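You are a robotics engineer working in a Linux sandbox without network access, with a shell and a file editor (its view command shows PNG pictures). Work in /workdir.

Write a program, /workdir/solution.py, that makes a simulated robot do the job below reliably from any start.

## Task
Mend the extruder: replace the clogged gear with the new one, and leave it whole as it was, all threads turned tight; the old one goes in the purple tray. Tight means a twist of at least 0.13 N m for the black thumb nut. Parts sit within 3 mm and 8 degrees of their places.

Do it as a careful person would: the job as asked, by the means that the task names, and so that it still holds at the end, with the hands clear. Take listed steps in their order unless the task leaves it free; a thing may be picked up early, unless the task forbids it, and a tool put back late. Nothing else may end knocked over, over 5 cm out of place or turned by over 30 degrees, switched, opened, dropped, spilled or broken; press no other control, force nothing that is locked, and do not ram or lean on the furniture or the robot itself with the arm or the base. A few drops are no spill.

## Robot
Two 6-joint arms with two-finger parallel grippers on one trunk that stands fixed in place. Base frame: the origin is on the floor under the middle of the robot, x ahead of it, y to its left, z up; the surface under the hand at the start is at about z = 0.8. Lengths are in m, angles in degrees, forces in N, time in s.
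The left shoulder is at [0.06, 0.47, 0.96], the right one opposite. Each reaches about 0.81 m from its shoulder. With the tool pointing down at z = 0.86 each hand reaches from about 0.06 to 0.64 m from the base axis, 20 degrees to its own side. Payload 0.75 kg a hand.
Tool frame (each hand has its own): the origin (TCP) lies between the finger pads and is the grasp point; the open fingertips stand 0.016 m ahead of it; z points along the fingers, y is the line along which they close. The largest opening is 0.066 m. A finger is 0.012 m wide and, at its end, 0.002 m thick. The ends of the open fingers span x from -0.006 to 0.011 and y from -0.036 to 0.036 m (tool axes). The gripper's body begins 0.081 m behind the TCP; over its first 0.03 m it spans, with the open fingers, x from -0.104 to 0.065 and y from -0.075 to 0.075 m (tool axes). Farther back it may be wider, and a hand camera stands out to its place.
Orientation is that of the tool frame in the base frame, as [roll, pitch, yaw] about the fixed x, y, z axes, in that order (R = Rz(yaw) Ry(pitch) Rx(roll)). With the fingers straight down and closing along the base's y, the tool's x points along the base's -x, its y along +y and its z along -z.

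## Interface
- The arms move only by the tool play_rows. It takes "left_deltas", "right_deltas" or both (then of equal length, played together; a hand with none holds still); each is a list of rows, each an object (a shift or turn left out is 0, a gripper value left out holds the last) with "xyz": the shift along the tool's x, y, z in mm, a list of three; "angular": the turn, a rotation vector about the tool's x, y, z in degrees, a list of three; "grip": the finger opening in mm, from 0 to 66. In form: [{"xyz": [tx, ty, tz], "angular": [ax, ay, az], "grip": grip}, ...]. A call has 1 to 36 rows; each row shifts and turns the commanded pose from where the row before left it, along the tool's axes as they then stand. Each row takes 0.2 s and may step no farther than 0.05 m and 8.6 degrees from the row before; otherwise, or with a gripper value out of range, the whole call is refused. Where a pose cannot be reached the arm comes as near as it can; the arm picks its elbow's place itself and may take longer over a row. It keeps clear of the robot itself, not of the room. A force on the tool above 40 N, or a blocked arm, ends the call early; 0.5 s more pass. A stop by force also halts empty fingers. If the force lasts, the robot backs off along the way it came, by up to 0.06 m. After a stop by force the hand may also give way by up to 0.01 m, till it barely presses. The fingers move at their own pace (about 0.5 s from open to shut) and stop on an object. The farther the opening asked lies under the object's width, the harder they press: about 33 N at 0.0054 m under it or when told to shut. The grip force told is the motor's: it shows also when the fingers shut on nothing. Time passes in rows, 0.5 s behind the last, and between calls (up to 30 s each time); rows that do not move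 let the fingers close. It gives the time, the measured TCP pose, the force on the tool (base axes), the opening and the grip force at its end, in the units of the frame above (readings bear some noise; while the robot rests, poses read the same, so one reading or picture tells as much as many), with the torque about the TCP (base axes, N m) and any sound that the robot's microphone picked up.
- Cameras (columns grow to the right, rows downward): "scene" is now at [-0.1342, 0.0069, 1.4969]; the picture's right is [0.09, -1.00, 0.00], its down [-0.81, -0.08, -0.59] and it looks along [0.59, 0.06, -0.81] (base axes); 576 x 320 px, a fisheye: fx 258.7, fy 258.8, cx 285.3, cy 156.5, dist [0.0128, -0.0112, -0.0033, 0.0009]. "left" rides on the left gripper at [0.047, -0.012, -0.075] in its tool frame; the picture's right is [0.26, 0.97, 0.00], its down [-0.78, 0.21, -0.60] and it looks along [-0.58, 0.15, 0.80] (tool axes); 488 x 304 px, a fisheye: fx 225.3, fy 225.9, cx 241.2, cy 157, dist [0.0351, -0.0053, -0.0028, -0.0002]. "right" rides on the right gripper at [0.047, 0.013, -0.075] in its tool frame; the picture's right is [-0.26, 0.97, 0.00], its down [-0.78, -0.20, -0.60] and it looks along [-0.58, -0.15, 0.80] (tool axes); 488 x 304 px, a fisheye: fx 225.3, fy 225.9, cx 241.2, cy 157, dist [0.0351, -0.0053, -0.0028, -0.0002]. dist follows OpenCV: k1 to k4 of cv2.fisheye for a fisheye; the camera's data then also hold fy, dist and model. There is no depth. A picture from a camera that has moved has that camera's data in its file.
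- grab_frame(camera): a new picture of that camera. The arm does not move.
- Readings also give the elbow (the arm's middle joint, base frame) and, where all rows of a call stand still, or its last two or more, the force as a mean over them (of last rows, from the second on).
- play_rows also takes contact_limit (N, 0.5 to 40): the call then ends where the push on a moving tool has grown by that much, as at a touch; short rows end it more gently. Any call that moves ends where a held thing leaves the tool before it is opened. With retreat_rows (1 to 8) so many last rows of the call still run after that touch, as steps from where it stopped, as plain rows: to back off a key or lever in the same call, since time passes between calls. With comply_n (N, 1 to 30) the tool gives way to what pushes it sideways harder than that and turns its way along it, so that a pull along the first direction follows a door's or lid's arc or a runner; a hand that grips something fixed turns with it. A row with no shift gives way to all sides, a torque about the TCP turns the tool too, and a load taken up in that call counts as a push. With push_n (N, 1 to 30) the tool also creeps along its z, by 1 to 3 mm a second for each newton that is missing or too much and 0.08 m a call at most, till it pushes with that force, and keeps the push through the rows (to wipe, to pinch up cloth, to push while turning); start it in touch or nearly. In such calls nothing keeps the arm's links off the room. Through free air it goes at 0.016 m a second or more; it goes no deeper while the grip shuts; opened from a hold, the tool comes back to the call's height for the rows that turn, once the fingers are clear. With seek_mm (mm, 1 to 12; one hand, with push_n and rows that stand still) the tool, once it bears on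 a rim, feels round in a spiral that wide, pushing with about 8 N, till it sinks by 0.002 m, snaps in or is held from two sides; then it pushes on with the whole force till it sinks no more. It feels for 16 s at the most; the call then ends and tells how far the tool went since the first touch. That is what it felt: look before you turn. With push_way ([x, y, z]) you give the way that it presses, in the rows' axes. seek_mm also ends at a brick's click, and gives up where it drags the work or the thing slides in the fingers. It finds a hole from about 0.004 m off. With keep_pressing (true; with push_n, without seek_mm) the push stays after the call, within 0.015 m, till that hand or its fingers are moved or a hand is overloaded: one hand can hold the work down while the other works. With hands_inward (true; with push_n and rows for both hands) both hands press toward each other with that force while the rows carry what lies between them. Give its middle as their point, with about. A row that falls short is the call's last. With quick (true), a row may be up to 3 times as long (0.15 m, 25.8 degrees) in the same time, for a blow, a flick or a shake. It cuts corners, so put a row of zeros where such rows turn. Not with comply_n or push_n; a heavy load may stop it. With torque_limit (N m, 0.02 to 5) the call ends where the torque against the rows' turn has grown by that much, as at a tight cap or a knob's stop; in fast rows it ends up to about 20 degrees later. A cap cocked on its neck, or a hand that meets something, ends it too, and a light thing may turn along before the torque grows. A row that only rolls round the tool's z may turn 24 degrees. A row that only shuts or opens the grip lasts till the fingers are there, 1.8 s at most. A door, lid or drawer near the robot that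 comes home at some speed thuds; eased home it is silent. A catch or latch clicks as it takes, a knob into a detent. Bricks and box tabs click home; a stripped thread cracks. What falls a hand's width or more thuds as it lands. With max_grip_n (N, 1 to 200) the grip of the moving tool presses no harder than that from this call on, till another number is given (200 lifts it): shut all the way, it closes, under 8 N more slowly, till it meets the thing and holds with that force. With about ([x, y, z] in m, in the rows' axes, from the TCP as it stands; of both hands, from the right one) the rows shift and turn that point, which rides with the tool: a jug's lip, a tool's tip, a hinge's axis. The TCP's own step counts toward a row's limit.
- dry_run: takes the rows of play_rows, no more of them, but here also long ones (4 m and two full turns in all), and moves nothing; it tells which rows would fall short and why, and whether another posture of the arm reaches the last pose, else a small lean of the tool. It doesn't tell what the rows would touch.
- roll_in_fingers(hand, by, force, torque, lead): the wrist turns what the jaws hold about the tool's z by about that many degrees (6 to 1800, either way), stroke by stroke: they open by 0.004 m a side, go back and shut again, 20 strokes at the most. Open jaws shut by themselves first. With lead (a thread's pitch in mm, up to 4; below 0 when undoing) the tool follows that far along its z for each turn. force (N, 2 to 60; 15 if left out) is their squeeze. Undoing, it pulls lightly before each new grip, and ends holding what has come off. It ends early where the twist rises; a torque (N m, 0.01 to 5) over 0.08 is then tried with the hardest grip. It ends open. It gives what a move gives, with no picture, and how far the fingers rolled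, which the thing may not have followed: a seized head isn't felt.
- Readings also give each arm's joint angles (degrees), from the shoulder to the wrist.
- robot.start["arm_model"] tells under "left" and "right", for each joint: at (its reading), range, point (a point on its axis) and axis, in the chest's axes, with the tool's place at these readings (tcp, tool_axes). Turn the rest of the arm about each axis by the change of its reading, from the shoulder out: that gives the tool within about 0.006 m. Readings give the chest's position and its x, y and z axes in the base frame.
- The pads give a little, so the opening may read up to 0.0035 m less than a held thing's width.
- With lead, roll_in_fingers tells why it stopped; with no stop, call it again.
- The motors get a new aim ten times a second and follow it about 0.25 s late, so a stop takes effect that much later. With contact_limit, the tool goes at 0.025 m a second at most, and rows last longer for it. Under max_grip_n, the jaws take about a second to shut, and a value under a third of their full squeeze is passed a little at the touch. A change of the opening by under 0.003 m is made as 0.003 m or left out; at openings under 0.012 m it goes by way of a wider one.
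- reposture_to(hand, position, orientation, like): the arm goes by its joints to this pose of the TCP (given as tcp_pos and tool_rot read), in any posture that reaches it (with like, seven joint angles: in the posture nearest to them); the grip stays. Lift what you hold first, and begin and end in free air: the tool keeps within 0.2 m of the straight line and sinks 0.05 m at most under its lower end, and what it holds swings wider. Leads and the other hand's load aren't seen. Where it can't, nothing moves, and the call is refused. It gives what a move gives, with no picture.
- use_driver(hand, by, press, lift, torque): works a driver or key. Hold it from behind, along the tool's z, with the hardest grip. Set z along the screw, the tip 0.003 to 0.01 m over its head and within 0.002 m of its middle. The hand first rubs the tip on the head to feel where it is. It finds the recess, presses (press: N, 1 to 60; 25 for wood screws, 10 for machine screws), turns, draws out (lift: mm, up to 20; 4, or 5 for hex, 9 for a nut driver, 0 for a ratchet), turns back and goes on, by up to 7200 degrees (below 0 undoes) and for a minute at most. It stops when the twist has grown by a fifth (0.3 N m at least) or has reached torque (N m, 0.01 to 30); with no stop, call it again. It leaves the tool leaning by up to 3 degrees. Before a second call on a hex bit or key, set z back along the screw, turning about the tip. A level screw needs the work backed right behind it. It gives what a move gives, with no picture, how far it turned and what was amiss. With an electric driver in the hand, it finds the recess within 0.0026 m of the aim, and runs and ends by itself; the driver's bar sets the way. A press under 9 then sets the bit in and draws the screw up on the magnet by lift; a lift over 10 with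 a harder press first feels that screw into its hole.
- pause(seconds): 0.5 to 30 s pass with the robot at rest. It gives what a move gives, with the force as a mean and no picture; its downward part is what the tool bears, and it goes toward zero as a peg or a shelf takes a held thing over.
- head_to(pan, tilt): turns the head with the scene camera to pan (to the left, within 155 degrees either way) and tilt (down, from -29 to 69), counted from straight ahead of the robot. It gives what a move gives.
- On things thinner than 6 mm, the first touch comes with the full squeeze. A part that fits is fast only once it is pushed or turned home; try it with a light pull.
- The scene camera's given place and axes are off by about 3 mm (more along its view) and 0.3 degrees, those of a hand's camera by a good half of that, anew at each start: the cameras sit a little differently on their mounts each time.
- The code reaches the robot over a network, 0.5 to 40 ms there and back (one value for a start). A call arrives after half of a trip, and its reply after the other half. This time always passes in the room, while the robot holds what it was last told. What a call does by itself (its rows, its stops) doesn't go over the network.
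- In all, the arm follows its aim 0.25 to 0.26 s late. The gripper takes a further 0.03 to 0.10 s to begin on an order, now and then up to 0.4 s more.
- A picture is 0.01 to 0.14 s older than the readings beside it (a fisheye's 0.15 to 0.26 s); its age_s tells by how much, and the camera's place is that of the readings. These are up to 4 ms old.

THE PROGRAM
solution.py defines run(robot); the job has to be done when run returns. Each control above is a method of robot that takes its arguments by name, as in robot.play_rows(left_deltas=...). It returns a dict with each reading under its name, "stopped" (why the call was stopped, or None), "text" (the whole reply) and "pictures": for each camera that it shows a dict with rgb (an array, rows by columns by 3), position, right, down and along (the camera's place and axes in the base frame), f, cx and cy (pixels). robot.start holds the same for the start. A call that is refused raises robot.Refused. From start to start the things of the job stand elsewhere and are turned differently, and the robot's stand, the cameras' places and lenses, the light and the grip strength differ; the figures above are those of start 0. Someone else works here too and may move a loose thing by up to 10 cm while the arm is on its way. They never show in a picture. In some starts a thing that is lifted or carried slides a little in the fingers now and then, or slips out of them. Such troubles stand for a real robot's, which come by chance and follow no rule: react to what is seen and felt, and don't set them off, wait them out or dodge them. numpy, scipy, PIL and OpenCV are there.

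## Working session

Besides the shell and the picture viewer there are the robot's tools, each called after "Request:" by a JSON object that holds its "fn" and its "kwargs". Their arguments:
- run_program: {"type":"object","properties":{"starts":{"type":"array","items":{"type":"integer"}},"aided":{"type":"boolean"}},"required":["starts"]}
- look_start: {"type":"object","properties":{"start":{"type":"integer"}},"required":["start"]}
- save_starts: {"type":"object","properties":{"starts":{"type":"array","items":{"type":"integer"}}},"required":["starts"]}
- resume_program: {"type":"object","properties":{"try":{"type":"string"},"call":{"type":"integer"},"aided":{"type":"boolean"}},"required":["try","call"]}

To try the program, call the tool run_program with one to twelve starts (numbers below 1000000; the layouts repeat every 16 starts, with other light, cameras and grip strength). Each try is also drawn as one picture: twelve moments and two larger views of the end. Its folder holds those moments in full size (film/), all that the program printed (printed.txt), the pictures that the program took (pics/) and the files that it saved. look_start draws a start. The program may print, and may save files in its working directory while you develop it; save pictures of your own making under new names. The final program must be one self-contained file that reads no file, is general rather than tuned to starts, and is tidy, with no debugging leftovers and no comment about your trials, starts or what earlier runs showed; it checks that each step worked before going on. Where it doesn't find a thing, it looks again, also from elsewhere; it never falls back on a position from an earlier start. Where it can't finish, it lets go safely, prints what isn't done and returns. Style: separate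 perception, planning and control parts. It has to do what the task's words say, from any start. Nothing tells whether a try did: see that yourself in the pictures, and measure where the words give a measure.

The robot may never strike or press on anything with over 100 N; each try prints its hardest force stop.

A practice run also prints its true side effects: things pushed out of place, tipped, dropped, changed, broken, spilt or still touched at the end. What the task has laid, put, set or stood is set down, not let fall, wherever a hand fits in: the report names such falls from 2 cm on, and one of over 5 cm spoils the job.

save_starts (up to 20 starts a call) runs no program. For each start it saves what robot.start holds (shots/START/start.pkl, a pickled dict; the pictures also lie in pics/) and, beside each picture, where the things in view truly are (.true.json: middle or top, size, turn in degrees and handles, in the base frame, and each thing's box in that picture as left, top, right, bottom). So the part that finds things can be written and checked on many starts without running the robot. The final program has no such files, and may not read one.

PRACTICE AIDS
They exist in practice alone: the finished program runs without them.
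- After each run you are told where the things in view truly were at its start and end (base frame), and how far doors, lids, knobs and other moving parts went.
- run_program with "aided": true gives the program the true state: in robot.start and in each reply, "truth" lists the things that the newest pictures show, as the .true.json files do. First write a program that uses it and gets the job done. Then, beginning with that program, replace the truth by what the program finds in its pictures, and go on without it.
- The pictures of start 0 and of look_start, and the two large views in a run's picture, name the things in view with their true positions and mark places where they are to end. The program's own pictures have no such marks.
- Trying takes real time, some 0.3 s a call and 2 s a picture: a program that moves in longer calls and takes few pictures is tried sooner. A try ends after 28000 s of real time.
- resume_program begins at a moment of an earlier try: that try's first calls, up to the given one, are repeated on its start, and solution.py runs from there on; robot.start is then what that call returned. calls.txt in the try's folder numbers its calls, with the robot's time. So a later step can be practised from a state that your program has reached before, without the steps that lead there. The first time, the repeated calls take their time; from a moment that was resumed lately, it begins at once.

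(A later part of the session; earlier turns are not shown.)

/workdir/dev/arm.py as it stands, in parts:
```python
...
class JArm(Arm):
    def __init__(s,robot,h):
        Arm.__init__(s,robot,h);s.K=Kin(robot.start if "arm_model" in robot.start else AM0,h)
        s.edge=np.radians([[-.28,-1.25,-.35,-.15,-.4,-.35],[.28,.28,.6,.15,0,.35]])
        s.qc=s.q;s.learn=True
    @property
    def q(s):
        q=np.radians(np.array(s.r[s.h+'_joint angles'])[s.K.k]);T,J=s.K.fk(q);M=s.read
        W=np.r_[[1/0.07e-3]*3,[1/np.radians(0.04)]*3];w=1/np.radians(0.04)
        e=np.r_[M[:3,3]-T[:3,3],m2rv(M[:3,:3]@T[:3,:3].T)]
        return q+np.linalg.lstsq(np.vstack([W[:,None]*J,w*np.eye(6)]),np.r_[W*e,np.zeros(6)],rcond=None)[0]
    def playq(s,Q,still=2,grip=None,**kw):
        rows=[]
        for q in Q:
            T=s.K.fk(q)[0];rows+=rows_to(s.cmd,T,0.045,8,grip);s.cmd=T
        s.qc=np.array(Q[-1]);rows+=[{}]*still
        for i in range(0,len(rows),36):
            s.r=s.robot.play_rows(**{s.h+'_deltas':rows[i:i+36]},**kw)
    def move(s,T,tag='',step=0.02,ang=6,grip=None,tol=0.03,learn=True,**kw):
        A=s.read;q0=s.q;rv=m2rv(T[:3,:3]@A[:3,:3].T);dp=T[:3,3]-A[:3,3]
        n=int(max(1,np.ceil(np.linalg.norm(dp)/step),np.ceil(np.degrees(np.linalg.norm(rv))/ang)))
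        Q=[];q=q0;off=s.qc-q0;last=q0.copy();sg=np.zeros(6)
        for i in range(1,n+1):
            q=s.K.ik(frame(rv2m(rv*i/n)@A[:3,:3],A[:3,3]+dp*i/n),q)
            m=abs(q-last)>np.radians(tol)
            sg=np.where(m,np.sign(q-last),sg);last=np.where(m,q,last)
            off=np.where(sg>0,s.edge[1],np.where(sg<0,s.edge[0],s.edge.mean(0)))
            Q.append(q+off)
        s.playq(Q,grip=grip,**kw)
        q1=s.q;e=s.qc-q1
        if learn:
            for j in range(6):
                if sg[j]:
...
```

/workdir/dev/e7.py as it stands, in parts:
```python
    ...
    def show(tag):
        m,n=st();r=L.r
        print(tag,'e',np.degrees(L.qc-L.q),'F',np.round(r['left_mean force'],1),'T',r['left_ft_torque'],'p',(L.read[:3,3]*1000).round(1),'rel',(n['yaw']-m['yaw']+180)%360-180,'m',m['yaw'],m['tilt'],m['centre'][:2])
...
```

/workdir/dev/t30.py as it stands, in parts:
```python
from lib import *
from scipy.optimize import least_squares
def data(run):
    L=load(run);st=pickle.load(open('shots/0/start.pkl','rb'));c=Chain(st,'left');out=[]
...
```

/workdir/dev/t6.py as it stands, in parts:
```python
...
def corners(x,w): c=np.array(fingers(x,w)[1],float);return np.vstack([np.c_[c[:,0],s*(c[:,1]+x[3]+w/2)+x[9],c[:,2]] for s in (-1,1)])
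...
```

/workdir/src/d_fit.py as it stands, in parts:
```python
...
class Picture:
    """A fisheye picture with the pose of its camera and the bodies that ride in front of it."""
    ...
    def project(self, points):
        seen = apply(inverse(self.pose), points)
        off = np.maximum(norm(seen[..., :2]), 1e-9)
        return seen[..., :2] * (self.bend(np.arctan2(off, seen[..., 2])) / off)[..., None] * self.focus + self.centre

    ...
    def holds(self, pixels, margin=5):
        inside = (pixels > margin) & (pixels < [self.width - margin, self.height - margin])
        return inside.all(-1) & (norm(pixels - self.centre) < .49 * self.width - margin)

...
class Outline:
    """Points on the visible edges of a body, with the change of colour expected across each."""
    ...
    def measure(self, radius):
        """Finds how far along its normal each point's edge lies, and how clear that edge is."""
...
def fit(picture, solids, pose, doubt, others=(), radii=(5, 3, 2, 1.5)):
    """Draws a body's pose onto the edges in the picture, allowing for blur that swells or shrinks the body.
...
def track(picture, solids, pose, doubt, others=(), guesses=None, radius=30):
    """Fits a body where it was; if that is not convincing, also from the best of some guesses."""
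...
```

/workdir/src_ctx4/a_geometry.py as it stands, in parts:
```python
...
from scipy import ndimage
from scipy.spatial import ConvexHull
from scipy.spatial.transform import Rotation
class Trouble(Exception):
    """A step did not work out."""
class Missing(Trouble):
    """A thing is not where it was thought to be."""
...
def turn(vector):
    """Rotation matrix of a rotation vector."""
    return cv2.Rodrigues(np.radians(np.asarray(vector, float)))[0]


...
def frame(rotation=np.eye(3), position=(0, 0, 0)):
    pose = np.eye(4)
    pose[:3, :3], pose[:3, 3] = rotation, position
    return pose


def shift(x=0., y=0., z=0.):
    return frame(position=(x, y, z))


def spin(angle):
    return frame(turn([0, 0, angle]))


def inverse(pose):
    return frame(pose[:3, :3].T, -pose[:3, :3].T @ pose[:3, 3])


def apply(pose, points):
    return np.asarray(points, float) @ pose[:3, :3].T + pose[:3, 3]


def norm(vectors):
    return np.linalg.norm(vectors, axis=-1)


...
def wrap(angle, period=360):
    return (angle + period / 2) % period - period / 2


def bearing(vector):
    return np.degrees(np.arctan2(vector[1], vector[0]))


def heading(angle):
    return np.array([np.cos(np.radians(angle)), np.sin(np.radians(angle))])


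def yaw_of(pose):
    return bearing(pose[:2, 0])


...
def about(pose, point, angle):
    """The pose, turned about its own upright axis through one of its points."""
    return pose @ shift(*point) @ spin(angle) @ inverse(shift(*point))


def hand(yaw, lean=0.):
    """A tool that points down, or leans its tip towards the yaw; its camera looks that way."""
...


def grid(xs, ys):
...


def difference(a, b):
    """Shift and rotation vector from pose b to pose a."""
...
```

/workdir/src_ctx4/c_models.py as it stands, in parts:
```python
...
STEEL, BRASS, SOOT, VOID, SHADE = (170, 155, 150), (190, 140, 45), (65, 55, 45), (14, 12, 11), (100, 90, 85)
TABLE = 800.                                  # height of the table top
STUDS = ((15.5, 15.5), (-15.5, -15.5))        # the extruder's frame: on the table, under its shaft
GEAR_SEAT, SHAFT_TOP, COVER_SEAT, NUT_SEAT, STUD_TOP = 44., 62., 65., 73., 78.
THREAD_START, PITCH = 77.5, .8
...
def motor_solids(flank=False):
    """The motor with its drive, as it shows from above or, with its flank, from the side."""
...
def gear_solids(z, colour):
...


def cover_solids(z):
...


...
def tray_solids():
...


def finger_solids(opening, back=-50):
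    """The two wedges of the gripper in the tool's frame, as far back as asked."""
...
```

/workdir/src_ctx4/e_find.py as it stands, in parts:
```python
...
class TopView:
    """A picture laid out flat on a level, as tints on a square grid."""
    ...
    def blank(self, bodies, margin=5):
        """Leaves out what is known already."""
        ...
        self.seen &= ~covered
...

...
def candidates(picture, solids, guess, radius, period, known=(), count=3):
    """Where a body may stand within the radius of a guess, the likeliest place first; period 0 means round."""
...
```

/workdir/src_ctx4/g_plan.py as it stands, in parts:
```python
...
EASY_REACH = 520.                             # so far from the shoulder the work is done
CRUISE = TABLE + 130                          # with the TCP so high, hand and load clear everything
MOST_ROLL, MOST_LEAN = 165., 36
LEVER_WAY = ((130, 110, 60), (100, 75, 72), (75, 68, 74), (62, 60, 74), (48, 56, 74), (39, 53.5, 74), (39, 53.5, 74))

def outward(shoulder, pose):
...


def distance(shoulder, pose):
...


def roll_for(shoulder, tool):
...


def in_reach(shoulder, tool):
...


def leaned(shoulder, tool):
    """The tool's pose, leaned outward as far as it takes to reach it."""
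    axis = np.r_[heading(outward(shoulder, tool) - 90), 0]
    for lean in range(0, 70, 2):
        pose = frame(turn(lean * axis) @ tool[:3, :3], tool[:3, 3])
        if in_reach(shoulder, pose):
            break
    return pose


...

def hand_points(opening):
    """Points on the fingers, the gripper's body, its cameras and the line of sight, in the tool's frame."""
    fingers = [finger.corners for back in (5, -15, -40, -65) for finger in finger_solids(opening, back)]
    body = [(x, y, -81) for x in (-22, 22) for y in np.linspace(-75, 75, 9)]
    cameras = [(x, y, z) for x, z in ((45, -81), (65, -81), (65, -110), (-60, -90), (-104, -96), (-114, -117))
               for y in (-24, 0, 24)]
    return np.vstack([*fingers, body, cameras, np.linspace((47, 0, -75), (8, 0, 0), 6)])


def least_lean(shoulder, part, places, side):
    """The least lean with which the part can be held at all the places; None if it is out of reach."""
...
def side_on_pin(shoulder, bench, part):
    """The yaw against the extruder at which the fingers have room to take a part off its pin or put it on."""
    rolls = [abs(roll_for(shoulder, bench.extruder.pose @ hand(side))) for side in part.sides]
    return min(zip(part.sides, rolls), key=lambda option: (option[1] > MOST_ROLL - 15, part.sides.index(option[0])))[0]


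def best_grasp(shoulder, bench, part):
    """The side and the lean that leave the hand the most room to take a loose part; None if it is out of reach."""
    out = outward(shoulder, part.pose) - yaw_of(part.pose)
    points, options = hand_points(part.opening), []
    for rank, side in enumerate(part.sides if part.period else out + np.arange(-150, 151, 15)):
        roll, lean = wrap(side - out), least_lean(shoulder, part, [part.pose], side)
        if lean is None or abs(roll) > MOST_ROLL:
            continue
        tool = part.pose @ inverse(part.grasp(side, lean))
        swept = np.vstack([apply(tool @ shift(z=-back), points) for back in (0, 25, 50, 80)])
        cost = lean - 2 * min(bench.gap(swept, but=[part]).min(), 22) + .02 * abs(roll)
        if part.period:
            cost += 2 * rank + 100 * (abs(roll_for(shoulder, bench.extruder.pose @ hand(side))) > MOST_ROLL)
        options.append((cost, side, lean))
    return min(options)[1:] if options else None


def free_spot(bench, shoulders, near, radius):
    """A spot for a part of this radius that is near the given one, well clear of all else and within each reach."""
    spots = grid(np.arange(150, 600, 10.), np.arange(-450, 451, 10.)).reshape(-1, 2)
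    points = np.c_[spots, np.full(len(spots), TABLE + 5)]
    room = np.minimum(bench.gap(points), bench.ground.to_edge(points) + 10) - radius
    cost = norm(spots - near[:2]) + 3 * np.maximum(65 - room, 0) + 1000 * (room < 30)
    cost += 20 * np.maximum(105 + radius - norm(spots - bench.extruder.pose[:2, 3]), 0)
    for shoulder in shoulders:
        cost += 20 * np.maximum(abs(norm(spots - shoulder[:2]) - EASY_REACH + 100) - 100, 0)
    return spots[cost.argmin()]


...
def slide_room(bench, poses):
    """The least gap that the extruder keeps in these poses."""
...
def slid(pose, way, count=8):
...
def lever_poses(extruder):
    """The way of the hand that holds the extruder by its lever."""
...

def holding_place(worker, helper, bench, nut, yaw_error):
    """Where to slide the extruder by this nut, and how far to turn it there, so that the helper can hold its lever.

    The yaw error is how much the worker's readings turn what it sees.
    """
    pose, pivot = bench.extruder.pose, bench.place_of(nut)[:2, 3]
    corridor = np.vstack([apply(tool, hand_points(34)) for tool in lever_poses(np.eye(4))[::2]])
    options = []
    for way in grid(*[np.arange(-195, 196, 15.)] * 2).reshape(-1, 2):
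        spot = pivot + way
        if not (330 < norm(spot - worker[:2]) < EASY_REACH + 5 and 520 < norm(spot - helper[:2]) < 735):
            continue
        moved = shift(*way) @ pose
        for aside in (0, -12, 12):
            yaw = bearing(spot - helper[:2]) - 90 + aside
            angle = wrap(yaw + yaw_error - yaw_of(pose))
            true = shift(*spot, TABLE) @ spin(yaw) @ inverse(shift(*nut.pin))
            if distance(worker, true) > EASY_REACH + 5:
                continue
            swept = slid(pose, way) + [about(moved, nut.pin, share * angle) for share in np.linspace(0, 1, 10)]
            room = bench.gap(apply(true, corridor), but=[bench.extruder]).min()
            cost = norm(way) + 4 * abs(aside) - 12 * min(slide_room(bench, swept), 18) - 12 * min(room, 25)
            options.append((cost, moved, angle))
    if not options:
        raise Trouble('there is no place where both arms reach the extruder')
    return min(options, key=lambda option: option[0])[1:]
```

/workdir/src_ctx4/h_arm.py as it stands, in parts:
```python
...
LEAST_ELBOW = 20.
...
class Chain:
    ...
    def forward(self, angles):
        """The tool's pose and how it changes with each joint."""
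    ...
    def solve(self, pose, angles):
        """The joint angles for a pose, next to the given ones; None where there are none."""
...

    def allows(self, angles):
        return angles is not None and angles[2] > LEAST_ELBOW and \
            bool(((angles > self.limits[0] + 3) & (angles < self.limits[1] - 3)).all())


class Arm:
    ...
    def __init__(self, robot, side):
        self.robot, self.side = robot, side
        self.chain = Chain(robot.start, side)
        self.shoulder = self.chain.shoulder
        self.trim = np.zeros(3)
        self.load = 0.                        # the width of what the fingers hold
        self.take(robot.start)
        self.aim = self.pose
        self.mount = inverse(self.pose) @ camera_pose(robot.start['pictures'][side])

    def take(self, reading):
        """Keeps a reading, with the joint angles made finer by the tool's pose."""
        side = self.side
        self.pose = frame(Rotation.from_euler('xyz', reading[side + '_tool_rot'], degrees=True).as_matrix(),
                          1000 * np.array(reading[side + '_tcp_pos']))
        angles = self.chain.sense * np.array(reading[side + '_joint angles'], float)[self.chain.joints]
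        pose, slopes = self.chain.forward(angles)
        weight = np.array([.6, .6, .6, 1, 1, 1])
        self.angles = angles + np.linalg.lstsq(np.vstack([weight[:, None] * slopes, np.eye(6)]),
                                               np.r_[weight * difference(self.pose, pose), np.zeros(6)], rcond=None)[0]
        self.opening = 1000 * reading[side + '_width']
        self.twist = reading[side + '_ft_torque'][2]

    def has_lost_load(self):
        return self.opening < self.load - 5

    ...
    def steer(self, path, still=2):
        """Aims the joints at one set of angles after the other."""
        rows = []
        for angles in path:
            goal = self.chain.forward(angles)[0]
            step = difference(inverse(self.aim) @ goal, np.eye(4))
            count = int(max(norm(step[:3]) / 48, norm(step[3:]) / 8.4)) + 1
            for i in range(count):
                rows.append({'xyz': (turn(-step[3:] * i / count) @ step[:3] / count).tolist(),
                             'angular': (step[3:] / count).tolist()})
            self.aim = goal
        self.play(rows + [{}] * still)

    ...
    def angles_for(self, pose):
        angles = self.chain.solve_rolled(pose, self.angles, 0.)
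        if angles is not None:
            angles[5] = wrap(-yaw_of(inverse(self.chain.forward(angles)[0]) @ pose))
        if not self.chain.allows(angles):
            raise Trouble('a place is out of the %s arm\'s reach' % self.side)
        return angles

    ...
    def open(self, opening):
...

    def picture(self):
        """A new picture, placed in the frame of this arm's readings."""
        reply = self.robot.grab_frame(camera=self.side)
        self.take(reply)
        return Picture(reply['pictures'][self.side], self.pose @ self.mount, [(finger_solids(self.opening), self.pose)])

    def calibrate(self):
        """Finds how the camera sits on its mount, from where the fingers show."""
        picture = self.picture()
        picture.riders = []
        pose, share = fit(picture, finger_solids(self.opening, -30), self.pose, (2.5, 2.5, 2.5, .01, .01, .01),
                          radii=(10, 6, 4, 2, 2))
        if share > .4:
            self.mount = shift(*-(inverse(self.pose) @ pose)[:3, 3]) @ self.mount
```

```bash
cd /workdir; cat > src/f_bench.py <<'E'
# ---------------------------------------------------------------- perception: what is where

CLOSE_DOUBT, ROUGH_DOUBT, WILD_DOUBT = (3, 3, 1.5, .4, .4, 3), (6, 6, 2, .4, .4, 5), (8, 8, 6, 3, 3, 6)
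LEAST_SHARE, LEAST_LIKENESS = .45, .55
PAD_DEPTH = 13.                               # how far ahead of the TCP the pads press


class Rest:
    """A way to rest on the table: the pose over a level frame, how high to pinch, and from which sides (none: any)."""

    def __init__(self, name, pose=np.eye(4), pinch=0., sides=()):
        self.name, self.pose, self.pinch, self.sides = name, pose, pinch, sides


class Thing:
    """Something on the table. After a turn by its period it looks the same; period 0 means round."""

    def __init__(self, name, solids, period):
        self.name, self.solids, self.period = name, solids, period
        self.pose, self.rest = None, Rest('upright')

    def foot(self, pose=None):
        """The level frame on the table over which it rests."""
        foot = (self.pose if pose is None else pose) @ inverse(self.rest.pose)
        return standing(foot[:2, 3], yaw_of(foot))

    def rested(self, pose=None):
        return self.foot(pose) @ self.rest.pose


class Part(Thing):
    """A part that goes on a pin of the extruder. It has a pose while it is loose, and a level while on its pin."""

    def __init__(self, name, shape, period, pin, seat, entry, rests, across, width, opening, sides):
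        super().__init__(name, shape(0, 0, 0), period)
        self.shape, self.pin, self.seat, self.entry, self.level = shape, pin, seat, entry, seat
        self.across, self.width, self.opening, self.sides = across, width, opening, sides
        self.rests, self.rest = rests, rests[0]

    def is_upright(self):
        return self.rest is self.rests[0]

    def grasp(self, side, lean=0.):
        """Its pose in the frame of a tool that takes it with this yaw and lean, the fingertips clear of the table."""
        tool = shift(z=self.rest.pinch) @ hand(side, lean) @ shift(-self.across, 0, -PAD_DEPTH)
        lowest = apply(tool, finger_solids(0)[0].corners)[:, 2].min()
        return inverse(shift(z=max(1.5 - lowest, 0)) @ tool) @ self.rest.pose


class Extruder(Thing):
    """The motor with the parts that are on it."""

    def __init__(self, parts):
        self.name, self.period, self.parts = 'extruder', 360, parts
        self.pose, self.rest = None, Rest('upright')

    def shape(self, flank=False, but=None):
        mounted = [part for part in self.parts if part.level is not None and part is not but]
        return motor_solids(flank) + [solid for part in mounted for solid in part.shape(part.level, *part.pin)]

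    solids = property(shape)


def standing(spot, yaw=0.):
    return shift(*spot[:2], TABLE) @ spin(yaw)


def round_rests(radius, height, waist, pinches):
    """A round part stands upright, lies on its side with its top towards -x, or stands on its head."""
    return [Rest('upright', pinch=pinches[0]),
            Rest('on its side', frame(turn([0, -90, 0]), (waist, 0, radius)), radius, (0, 180)),
            Rest('on its head', frame(turn([0, 180, 0]), (0, 0, height)), pinches[1])]


def make_nut(name, stud):
    return Part(name, nut_solids, 0, stud, NUT_SEAT, THREAD_START, round_rests(10, 13, 8.5, (7.3, 5.5)), .7, 18.5, 35, ())


def make_gear(name, colour):
    return Part(name, lambda z, x, y: gear_solids(z, colour), 0, (0, 0), GEAR_SEAT, SHAFT_TOP,
                round_rests(7.5, 20, 11, (15, 12)), 2, 13.3, 26, (45, 225))


def make_cover():
    sides = (90, 180, 0, 270)
    return Part('cover', lambda z, x, y: cover_solids(z), 180, (0, 0), COVER_SEAT, STUD_TOP,
                [Rest('upright', pinch=5.5, sides=sides)], 2.5, 41.2, 56, sides)


class Ground:
    """A map of the table: how far each place is from the clutter and from the edge."""
    CELL, CLUTTER_HEIGHT = 5., 45.

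    def __init__(self, picture, known):
        view = TopView(picture, (450, 0), 550, TABLE, self.CELL)
        view.blank(known, 8)
        nearest = ndimage.distance_transform_edt(~view.seen, return_distances=False, return_indices=True)
        wood = (abs(cv2.blur(view.tints, (2, 2))) < (.21, .13, .11)).all(-1)[tuple(nearest)]
        patches = ndimage.label(ndimage.binary_opening(wood & picture.holds(picture.project(view.points)), iterations=2))[0]
        top = patches == np.bincount(patches[patches > 0]).argmax()
        table = cv2.fillConvexPoly(np.zeros(top.shape, np.uint8), cv2.convexHull(cv2.findNonZero(top.astype(np.uint8))), 1) > 0
        self.corner = view.points[0, 0, :2]
        self.edge = self.CELL * ndimage.distance_transform_edt(table)
        self.clutter = self.CELL * ndimage.distance_transform_edt(wood | (self.edge < 15))

    def read(self, layer, points):
        cells = np.clip(np.round((points[..., :2] - self.corner) / self.CELL).astype(int), 0, len(layer) - 1)
        return layer[cells[..., 0], cells[..., 1]]

    def to_edge(self, points):
        return self.read(self.edge, points)

    def to_clutter(self, points):
        return np.hypot(self.read(self.clutter, points), np.maximum(points[..., 2] - TABLE - self.CLUTTER_HEIGHT, 0))


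class Bench:
    """All that is known about the things of the job."""

    def __init__(self):
        self.nuts = [make_nut('first nut', STUDS[0]), make_nut('second nut', STUDS[1])]
        self.cover, self.old_gear, self.new_gear = make_cover(), make_gear('old gear', SOOT), make_gear('new gear', BRASS)
        self.new_gear.level = None
        self.extruder = Extruder([self.old_gear, self.new_gear, self.cover, *self.nuts])
        self.tray = Thing('tray', tray_solids(), 180)
        self.ground = None

    def things(self, but=()):
        return [thing for thing in (self.extruder, self.tray, *self.extruder.parts)
                if thing.pose is not None and thing not in but]

    def bodies(self, but=()):
        return [(thing.solids, thing.pose) for thing in self.things(but)]

    def place_of(self, part):
        return part.pose if part.level is None else self.extruder.pose @ shift(*part.pin, part.level)

    def gap(self, points, but=()):
        """How far the points are from the clutter and from the things."""
        gaps = self.ground.to_clutter(points)
        for solids, pose in self.bodies(but):
            local = apply(inverse(pose), points)
            for solid in solids:
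                outside = np.maximum(solid.corners.min(0) - local, local - solid.corners.max(0))
                gaps = np.minimum(gaps, norm(np.maximum(outside, 0)))
        return gaps

    def floor(self, points):
        """How low these points of a hand and its load may be on their way."""
        top = max(solid.corners[:, 2].max() for solid in self.extruder.solids)
        over_extruder = norm(points[:, :2] - self.extruder.pose[:2, 3]) < 62
        over_clutter = self.ground.read(self.ground.clutter, points) < 15
        return TABLE + np.where(over_extruder, top + 9, np.where(over_clutter, self.ground.CLUTTER_HEIGHT + 12, 30))

    def survey(self, picture):
        """Finds the things in a picture from the head; says whether the extruder and the tray were in it."""
        for thing in (self.extruder, self.tray, self.new_gear):
            solids = thing.shape(flank=True) if thing is self.extruder else thing.solids
            thing.pose = None
            pose, likeness = candidates(picture, solids, standing((380, 0)), 400, thing.period, self.bodies())[0]
            if likeness > LEAST_LIKENESS:
                thing.pose = pose
        if self.extruder.pose is None or self.tray.pose is None:
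            return False
        self.ground = Ground(picture, self.bodies())
        return True

    def sees(self, picture, thing, doubt=CLOSE_DOUBT, guesses=None):
        """Follows a thing from where it was; says whether it is still about there."""
        if guesses is None:
            yaws = (0, -6, 6, -12, 12) if thing.period or thing.rest.sides else (0,)
            guesses = [thing.foot() @ spin(yaw) @ thing.rest.pose for yaw in yaws]
        pose, share = track(picture, thing.solids, thing.rested(), doubt, self.bodies(but=[thing]), guesses)
        if share > LEAST_SHARE:
            thing.pose = pose
        return share > LEAST_SHARE

    def see(self, picture, thing, doubt=CLOSE_DOUBT, guesses=None):
        if not self.sees(picture, thing, doubt, guesses):
            raise Missing(thing)

    def outlines_of_extruder(self, pictures):
        """Its outline in each picture that shows it, and its pose in the last; either end may be the lever's."""
        options = []
        for flip in (0, 180):
            pose, outlines = self.extruder.pose @ spin(flip), []
            for picture in pictures:
                start = self.extruder.rested(pose)
                guesses = [start @ spin(yaw) for yaw in (0, -6, 6, -12, 12)]
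                found, share = track(picture, self.extruder.solids, start, WILD_DOUBT, guesses=guesses, radius=45)
                if share > LEAST_SHARE:
                    pose = found
                    outlines.append(Outline(picture, self.extruder.solids, pose))
                    outlines[-1].measure(1.5)
            options.append((sum((outline.clear - .5).sum() for outline in outlines), outlines, pose))
        return max(options, key=lambda option: option[0])[1:]

    def level_on_pin(self, picture, part, guess):
        """How high a part sits on its pin; None if it is not there."""
        rest = [(self.extruder.shape(but=part), self.extruder.pose)]
        start = self.extruder.pose @ shift(*part.pin, guess)
        pose, share = fit(picture, part.solids, start, (.3, .3, 4, .01, .01, .01), rest)
        return (inverse(self.extruder.pose) @ pose)[2, 3] if share > LEAST_SHARE else None

    def search(self, picture, thing, centre, radius):
        """Looks for a thing anywhere within a circle; says whether it is found."""
        for other in self.things(but=[thing]):
            if norm(other.pose[:2, 3] - centre[:2]) < radius + 30:
                self.sees(picture, other, ROUGH_DOUBT)
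        before = thing.pose
        for pose, likeness in candidates(picture, thing.solids, standing(centre), radius, thing.period,
                                         self.bodies(but=[thing])):
            if likeness > LEAST_LIKENESS and norm(pose[:2, 3] - centre[:2]) < radius + 20:
                thing.pose = pose
                if thing.period == 180 and before is not None:
                    thing.pose = pose @ spin(180 * round(wrap(yaw_of(before) - yaw_of(pose)) / 180))
                if self.sees(picture, thing, ROUGH_DOUBT):
                    return True
        thing.pose = before
        return False


E
python3 - <<'E'
p='/workdir/src/g_plan.py';s=open(p).read()
def rep(a,b,n=1):
    global s
    assert s.count(a)>=1,a
    s=s.replace(a,b)
rep("MOST_ROLL, MOST_LEAN = 165., 36","MOST_ROLL, MOST_LEAN = 160., 45")
rep("LEVER_WAY = ((130, 110, 60), (100, 75, 72), (75, 68, 74), (62, 60, 74), (48, 56, 74), (39, 53.5, 74), (39, 53.5, 74))",
"""LEVER_WAY = ((100, 75, 72), (72, 66, 74), (56, 58, 74), (39, 53.5, 74), (39, 53.5, 74))      # back, height, lean
VIEWS = ((0, 0, 0, 90), (0, 0, 140, 0), (65, 28, 20, 0), (0, 32, 0, 0), (-65, 28, -20, 0), (0, 0, -140, 0), (0, 0, 0, 0))""")
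i=s.index('def leaned');j=s.index('def hand_points')
s=s[:i]+'''def leaned(shoulder, tool, ahead=0.):
    """The tool's pose, leaned outward about a point so far ahead of it, as far as it takes to reach it."""
    axis, pivot = np.r_[heading(outward(shoulder, tool) - 90), 0], shift(*apply(tool, (0, 0, ahead)))
    for lean in range(0, 70, 2):
        pose = pivot @ frame(turn(lean * axis)) @ inverse(pivot) @ tool
        if in_reach(shoulder, pose):
            break
    return pose


def raised(shoulder, tool):
    """The tool's pose, drawn back along its axis to the cruising height."""
    return leaned(shoulder, tool @ shift(z=max(CRUISE - tool[2, 3], 0) / tool[2, 2]))


def low_way(shoulder, bench, tools, points):
    """The tool's poses, each just so high that these points, which ride with it, clear the things."""
    heights = [tool[2, 3] + (bench.floor(apply(tool, points)) - apply(tool, points)[:, 2]).max() for tool in tools]
    return [leaned(shoulder, shift(z=height - tool[2, 3]) @ tool)
            for tool, height in zip(tools, ndimage.maximum_filter1d(heights, 3))]


def overview(shoulder, spot, roll=0., height=190.):
    """A pose from which the hand's camera has the table round a spot in view."""
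    tool = standing(spot) @ hand(bearing(spot[:2] - shoulder[:2]) + roll) @ shift(45, 0, -height)
    return leaned(shoulder, tool, height)


def views_of(shoulder, extruder):
    """Poses with the extruder in view that differ in every joint: leaned to several sides, rolled and set back."""
    middle, out = shift(*extruder[:2, 3], TABLE + 55), outward(shoulder, extruder)
    return [leaned(shoulder, middle @ hand(out + side, lean) @ spin(-roll) @ shift(back, 0, -85), 85)
            for side, lean, roll, back in VIEWS]


'''+s[j:]
i=s.index('def best_grasp');j=s.index('def free_spot')
s=s[:i]+'''def best_grasp(shoulder, bench, part, opening, wish=0.):
    """The grasp that leaves the hand the most room to take a loose part, with about the wished roll if it can."""
    out = outward(shoulder, part.pose) - yaw_of(part.foot())
    points, options = hand_points(opening), []
    for rank, side in enumerate(part.rest.sides or out + np.arange(-150, 151, 15)):
        roll, lean = wrap(side - out), least_lean(shoulder, part, [part.pose], side)
        if lean is None or abs(roll) > MOST_ROLL:
            continue
        tool = part.pose @ inverse(part.grasp(side, lean))
        swept = np.vstack([apply(tool @ shift(z=-back), points) for back in (0, 25, 50, 80)])
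        cost = lean - 2 * min(bench.gap(swept, but=[part]).min(), 22) + .02 * abs(roll - wish)
        cost += 2 * rank * bool(part.rest.sides)
        if part.period:
            cost += 100 * (abs(roll_for(shoulder, bench.extruder.pose @ hand(side))) > MOST_ROLL - 8)
        options.append((cost, side, lean))
    return part.grasp(*min(options)[1:]) if options else None


'''+s[j:]
rep("(option[1] > MOST_ROLL - 15, part","(option[1] > MOST_ROLL - 10, part")
i=s.index('def holding_place')
s=s[:i]+'''def clockwise(angle):
    """The turn to the same yaw that does not undo a nut, unless it is a slight one."""
    return (angle - 12) % 360 - 348


def holding_place(worker, helper, bench, nut):
    """Where to slide the extruder by this nut, and how far to turn it there, so that the helper can hold its lever."""
    pose, pivot = bench.extruder.pose, bench.place_of(nut)[:2, 3]
    corridor = np.vstack([apply(tool @ shift(z=-back), hand_points(34))
                          for tool in lever_poses(np.eye(4))[::3] for back in (0, 30)])
    options = []
    for way in grid(*[np.arange(-195, 196, 15.)] * 2).reshape(-1, 2):
        spot = pivot + way
        if not (330 < norm(spot - worker[:2]) < EASY_REACH + 5 and 520 < norm(spot - helper[:2]) < 735):
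            continue
        moved = shift(*way) @ pose
        for aside in (0, -12, 12):
            angle = clockwise(bearing(spot - helper[:2]) - 90 + aside - yaw_of(pose))
            goal = about(moved, nut.pin, angle)
            if distance(worker, goal) > EASY_REACH + 5:
                continue
            swept = slid(pose, way) + [about(moved, nut.pin, share * angle) for share in np.linspace(0, 1, 24)]
            room = bench.gap(apply(goal, corridor), but=[bench.extruder]).min()
            cost = norm(way) + 4 * abs(aside) - 12 * min(slide_room(bench, swept), 22) - 12 * min(room, 25)
            options.append((cost, moved, angle))
    if not options:
        raise Trouble('there is no place where both arms reach the extruder')
    return min(options, key=lambda option: option[0])[1:]


'''
open(p,'w').write(s)

p='/workdir/src/h_arm.py';s=open(p).read()
rep('''GAINS = ''','''OFFSET_DOUBT = np.array([1, 1.2, 1.5, 3, 2.5, 6])                                   # how far a joint's reading may be off
GAINS = ''')
rep('''    def allows(self, angles):
        return angles is not None and angles[2] > LEAST_ELBOW and \\
            bool(((angles > self.limits[0] + 3) & (angles < self.limits[1] - 3)).all())
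''','''    def allows(self, angles):
        return angles[2] > LEAST_ELBOW and bool(((angles > self.limits[0] + 2) & (angles < self.limits[1] - 2)).all())
''')
rep('''        self.trim = np.zeros(3)
        self.load = 0.                        # the width of what the fingers hold
        self.take(robot.start)
        self.aim = self.pose
''','''        self.offsets = np.zeros(6)            # from the joints' readings to their true angles
        self.trim = np.zeros(3)               # what is added to a goal to end on it
        self.load = 0.                        # the width of what the fingers hold
        self.take(robot.start)
        self.aim = self.pose                  # the commanded pose, as the readings count
''')
i=s.index('    def take(self');j=s.index('    def has_lost_load')
s=s[:i]+'''    @property
    def angles(self):
        return self.readings + self.offsets

    @property
    def pose(self):
        return self.chain.forward(self.angles)[0]

    def take(self, reading):
        """Keeps a reading, with the joint angles made finer by the tool's pose."""
        side = self.side
        told = frame(Rotation.from_euler('xyz', reading[side + '_tool_rot'], degrees=True).as_matrix(),
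                     1000 * np.array(reading[side + '_tcp_pos']))
        angles = self.chain.sense * np.array(reading[side + '_joint angles'], float)[self.chain.joints]
        pose, slopes = self.chain.forward(angles)
        self.readings = angles + np.linalg.solve(slopes.T @ slopes + np.eye(6), slopes.T @ difference(told, pose))
        self.opening = 1000 * reading[side + '_width']
        self.twist = reading[side + '_ft_torque'][2]

'''+s[j:]
rep('''                self.aim = self.pose
                raise''','''                self.aim = self.chain.forward(self.readings)[0]
                raise''')
rep("goal = self.chain.forward(angles)[0]\n","goal = self.chain.forward(angles - self.offsets)[0]\n")
rep('''        if not self.chain.allows(angles):
''','''        if angles is None or not self.chain.allows(angles - self.offsets):
''')
i=s.index('    def picture(self')
s=s[:i]+'''    def picture(self):
        """A new picture, with the joint angles at which it was taken."""
        data = self.robot.grab_frame(camera=self.side)['pictures'][self.side]
        picture = Picture(data, self.pose @ self.mount, [(finger_solids(self.opening), self.pose)])
        picture.readings = self.readings
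        return picture

    def calibrate_camera(self):
        """Finds how the camera sits on its mount, from where the fingers show."""
        picture = self.picture()
        picture.riders = []
        pose, share = fit(picture, finger_solids(self.opening, -30), self.pose, (2.5, 2.5, 2.5, .01, .01, .01),
                          radii=(10, 6, 4, 2, 2))
        if share > .4:
            self.mount = shift(*-(inverse(self.pose) @ pose)[:3, 3]) @ self.mount

    def calibrate_joints(self, outlines, pose, doubt):
        """Finds the joints' offsets from outlines of one thing, which stands at about this pose. Gives its pose."""
        def placed(values):
            return shift(*values[6:8]) @ pose @ spin(values[8])

        def misses(values):
            cameras = [self.chain.forward(outline.picture.readings + values[:6])[0] @ self.mount for outline in outlines]
            return [outline.misses(outline.picture.pose @ inverse(camera) @ placed(values))[outline.clear > .5]
                    for outline, camera in zip(outlines, cameras)]

        def terms(values):
            return np.concatenate([*(miss * 8 / np.sqrt(len(miss)) for miss in misses(values)),
                                   values / np.r_[OFFSET_DOUBT, doubt]])

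        values = least_squares(terms, np.r_[self.offsets, 0, 0, 0], loss='soft_l1', diff_step=1e-4).x
        if max(np.median(abs(miss)) for miss in misses(values)) > 2.5:
            raise Trouble('the views of the extruder do not agree')
        self.offsets = values[:6]
        return placed(values)


'''
open(p,'w').write(s)
p='/workdir/src/a_geometry.py';s=open(p).read()
rep("from scipy.spatial import ConvexHull","from scipy.optimize import least_squares\nfrom scipy.spatial import ConvexHull")
open(p,'w').write(s)
p='/workdir/src/c_models.py';s=open(p).read()
rep("44., 62., 65., 73., 78.","44., 62.5, 65., 73., 78.")
open(p,'w').write(s)
E
```

```text
(no output)
```

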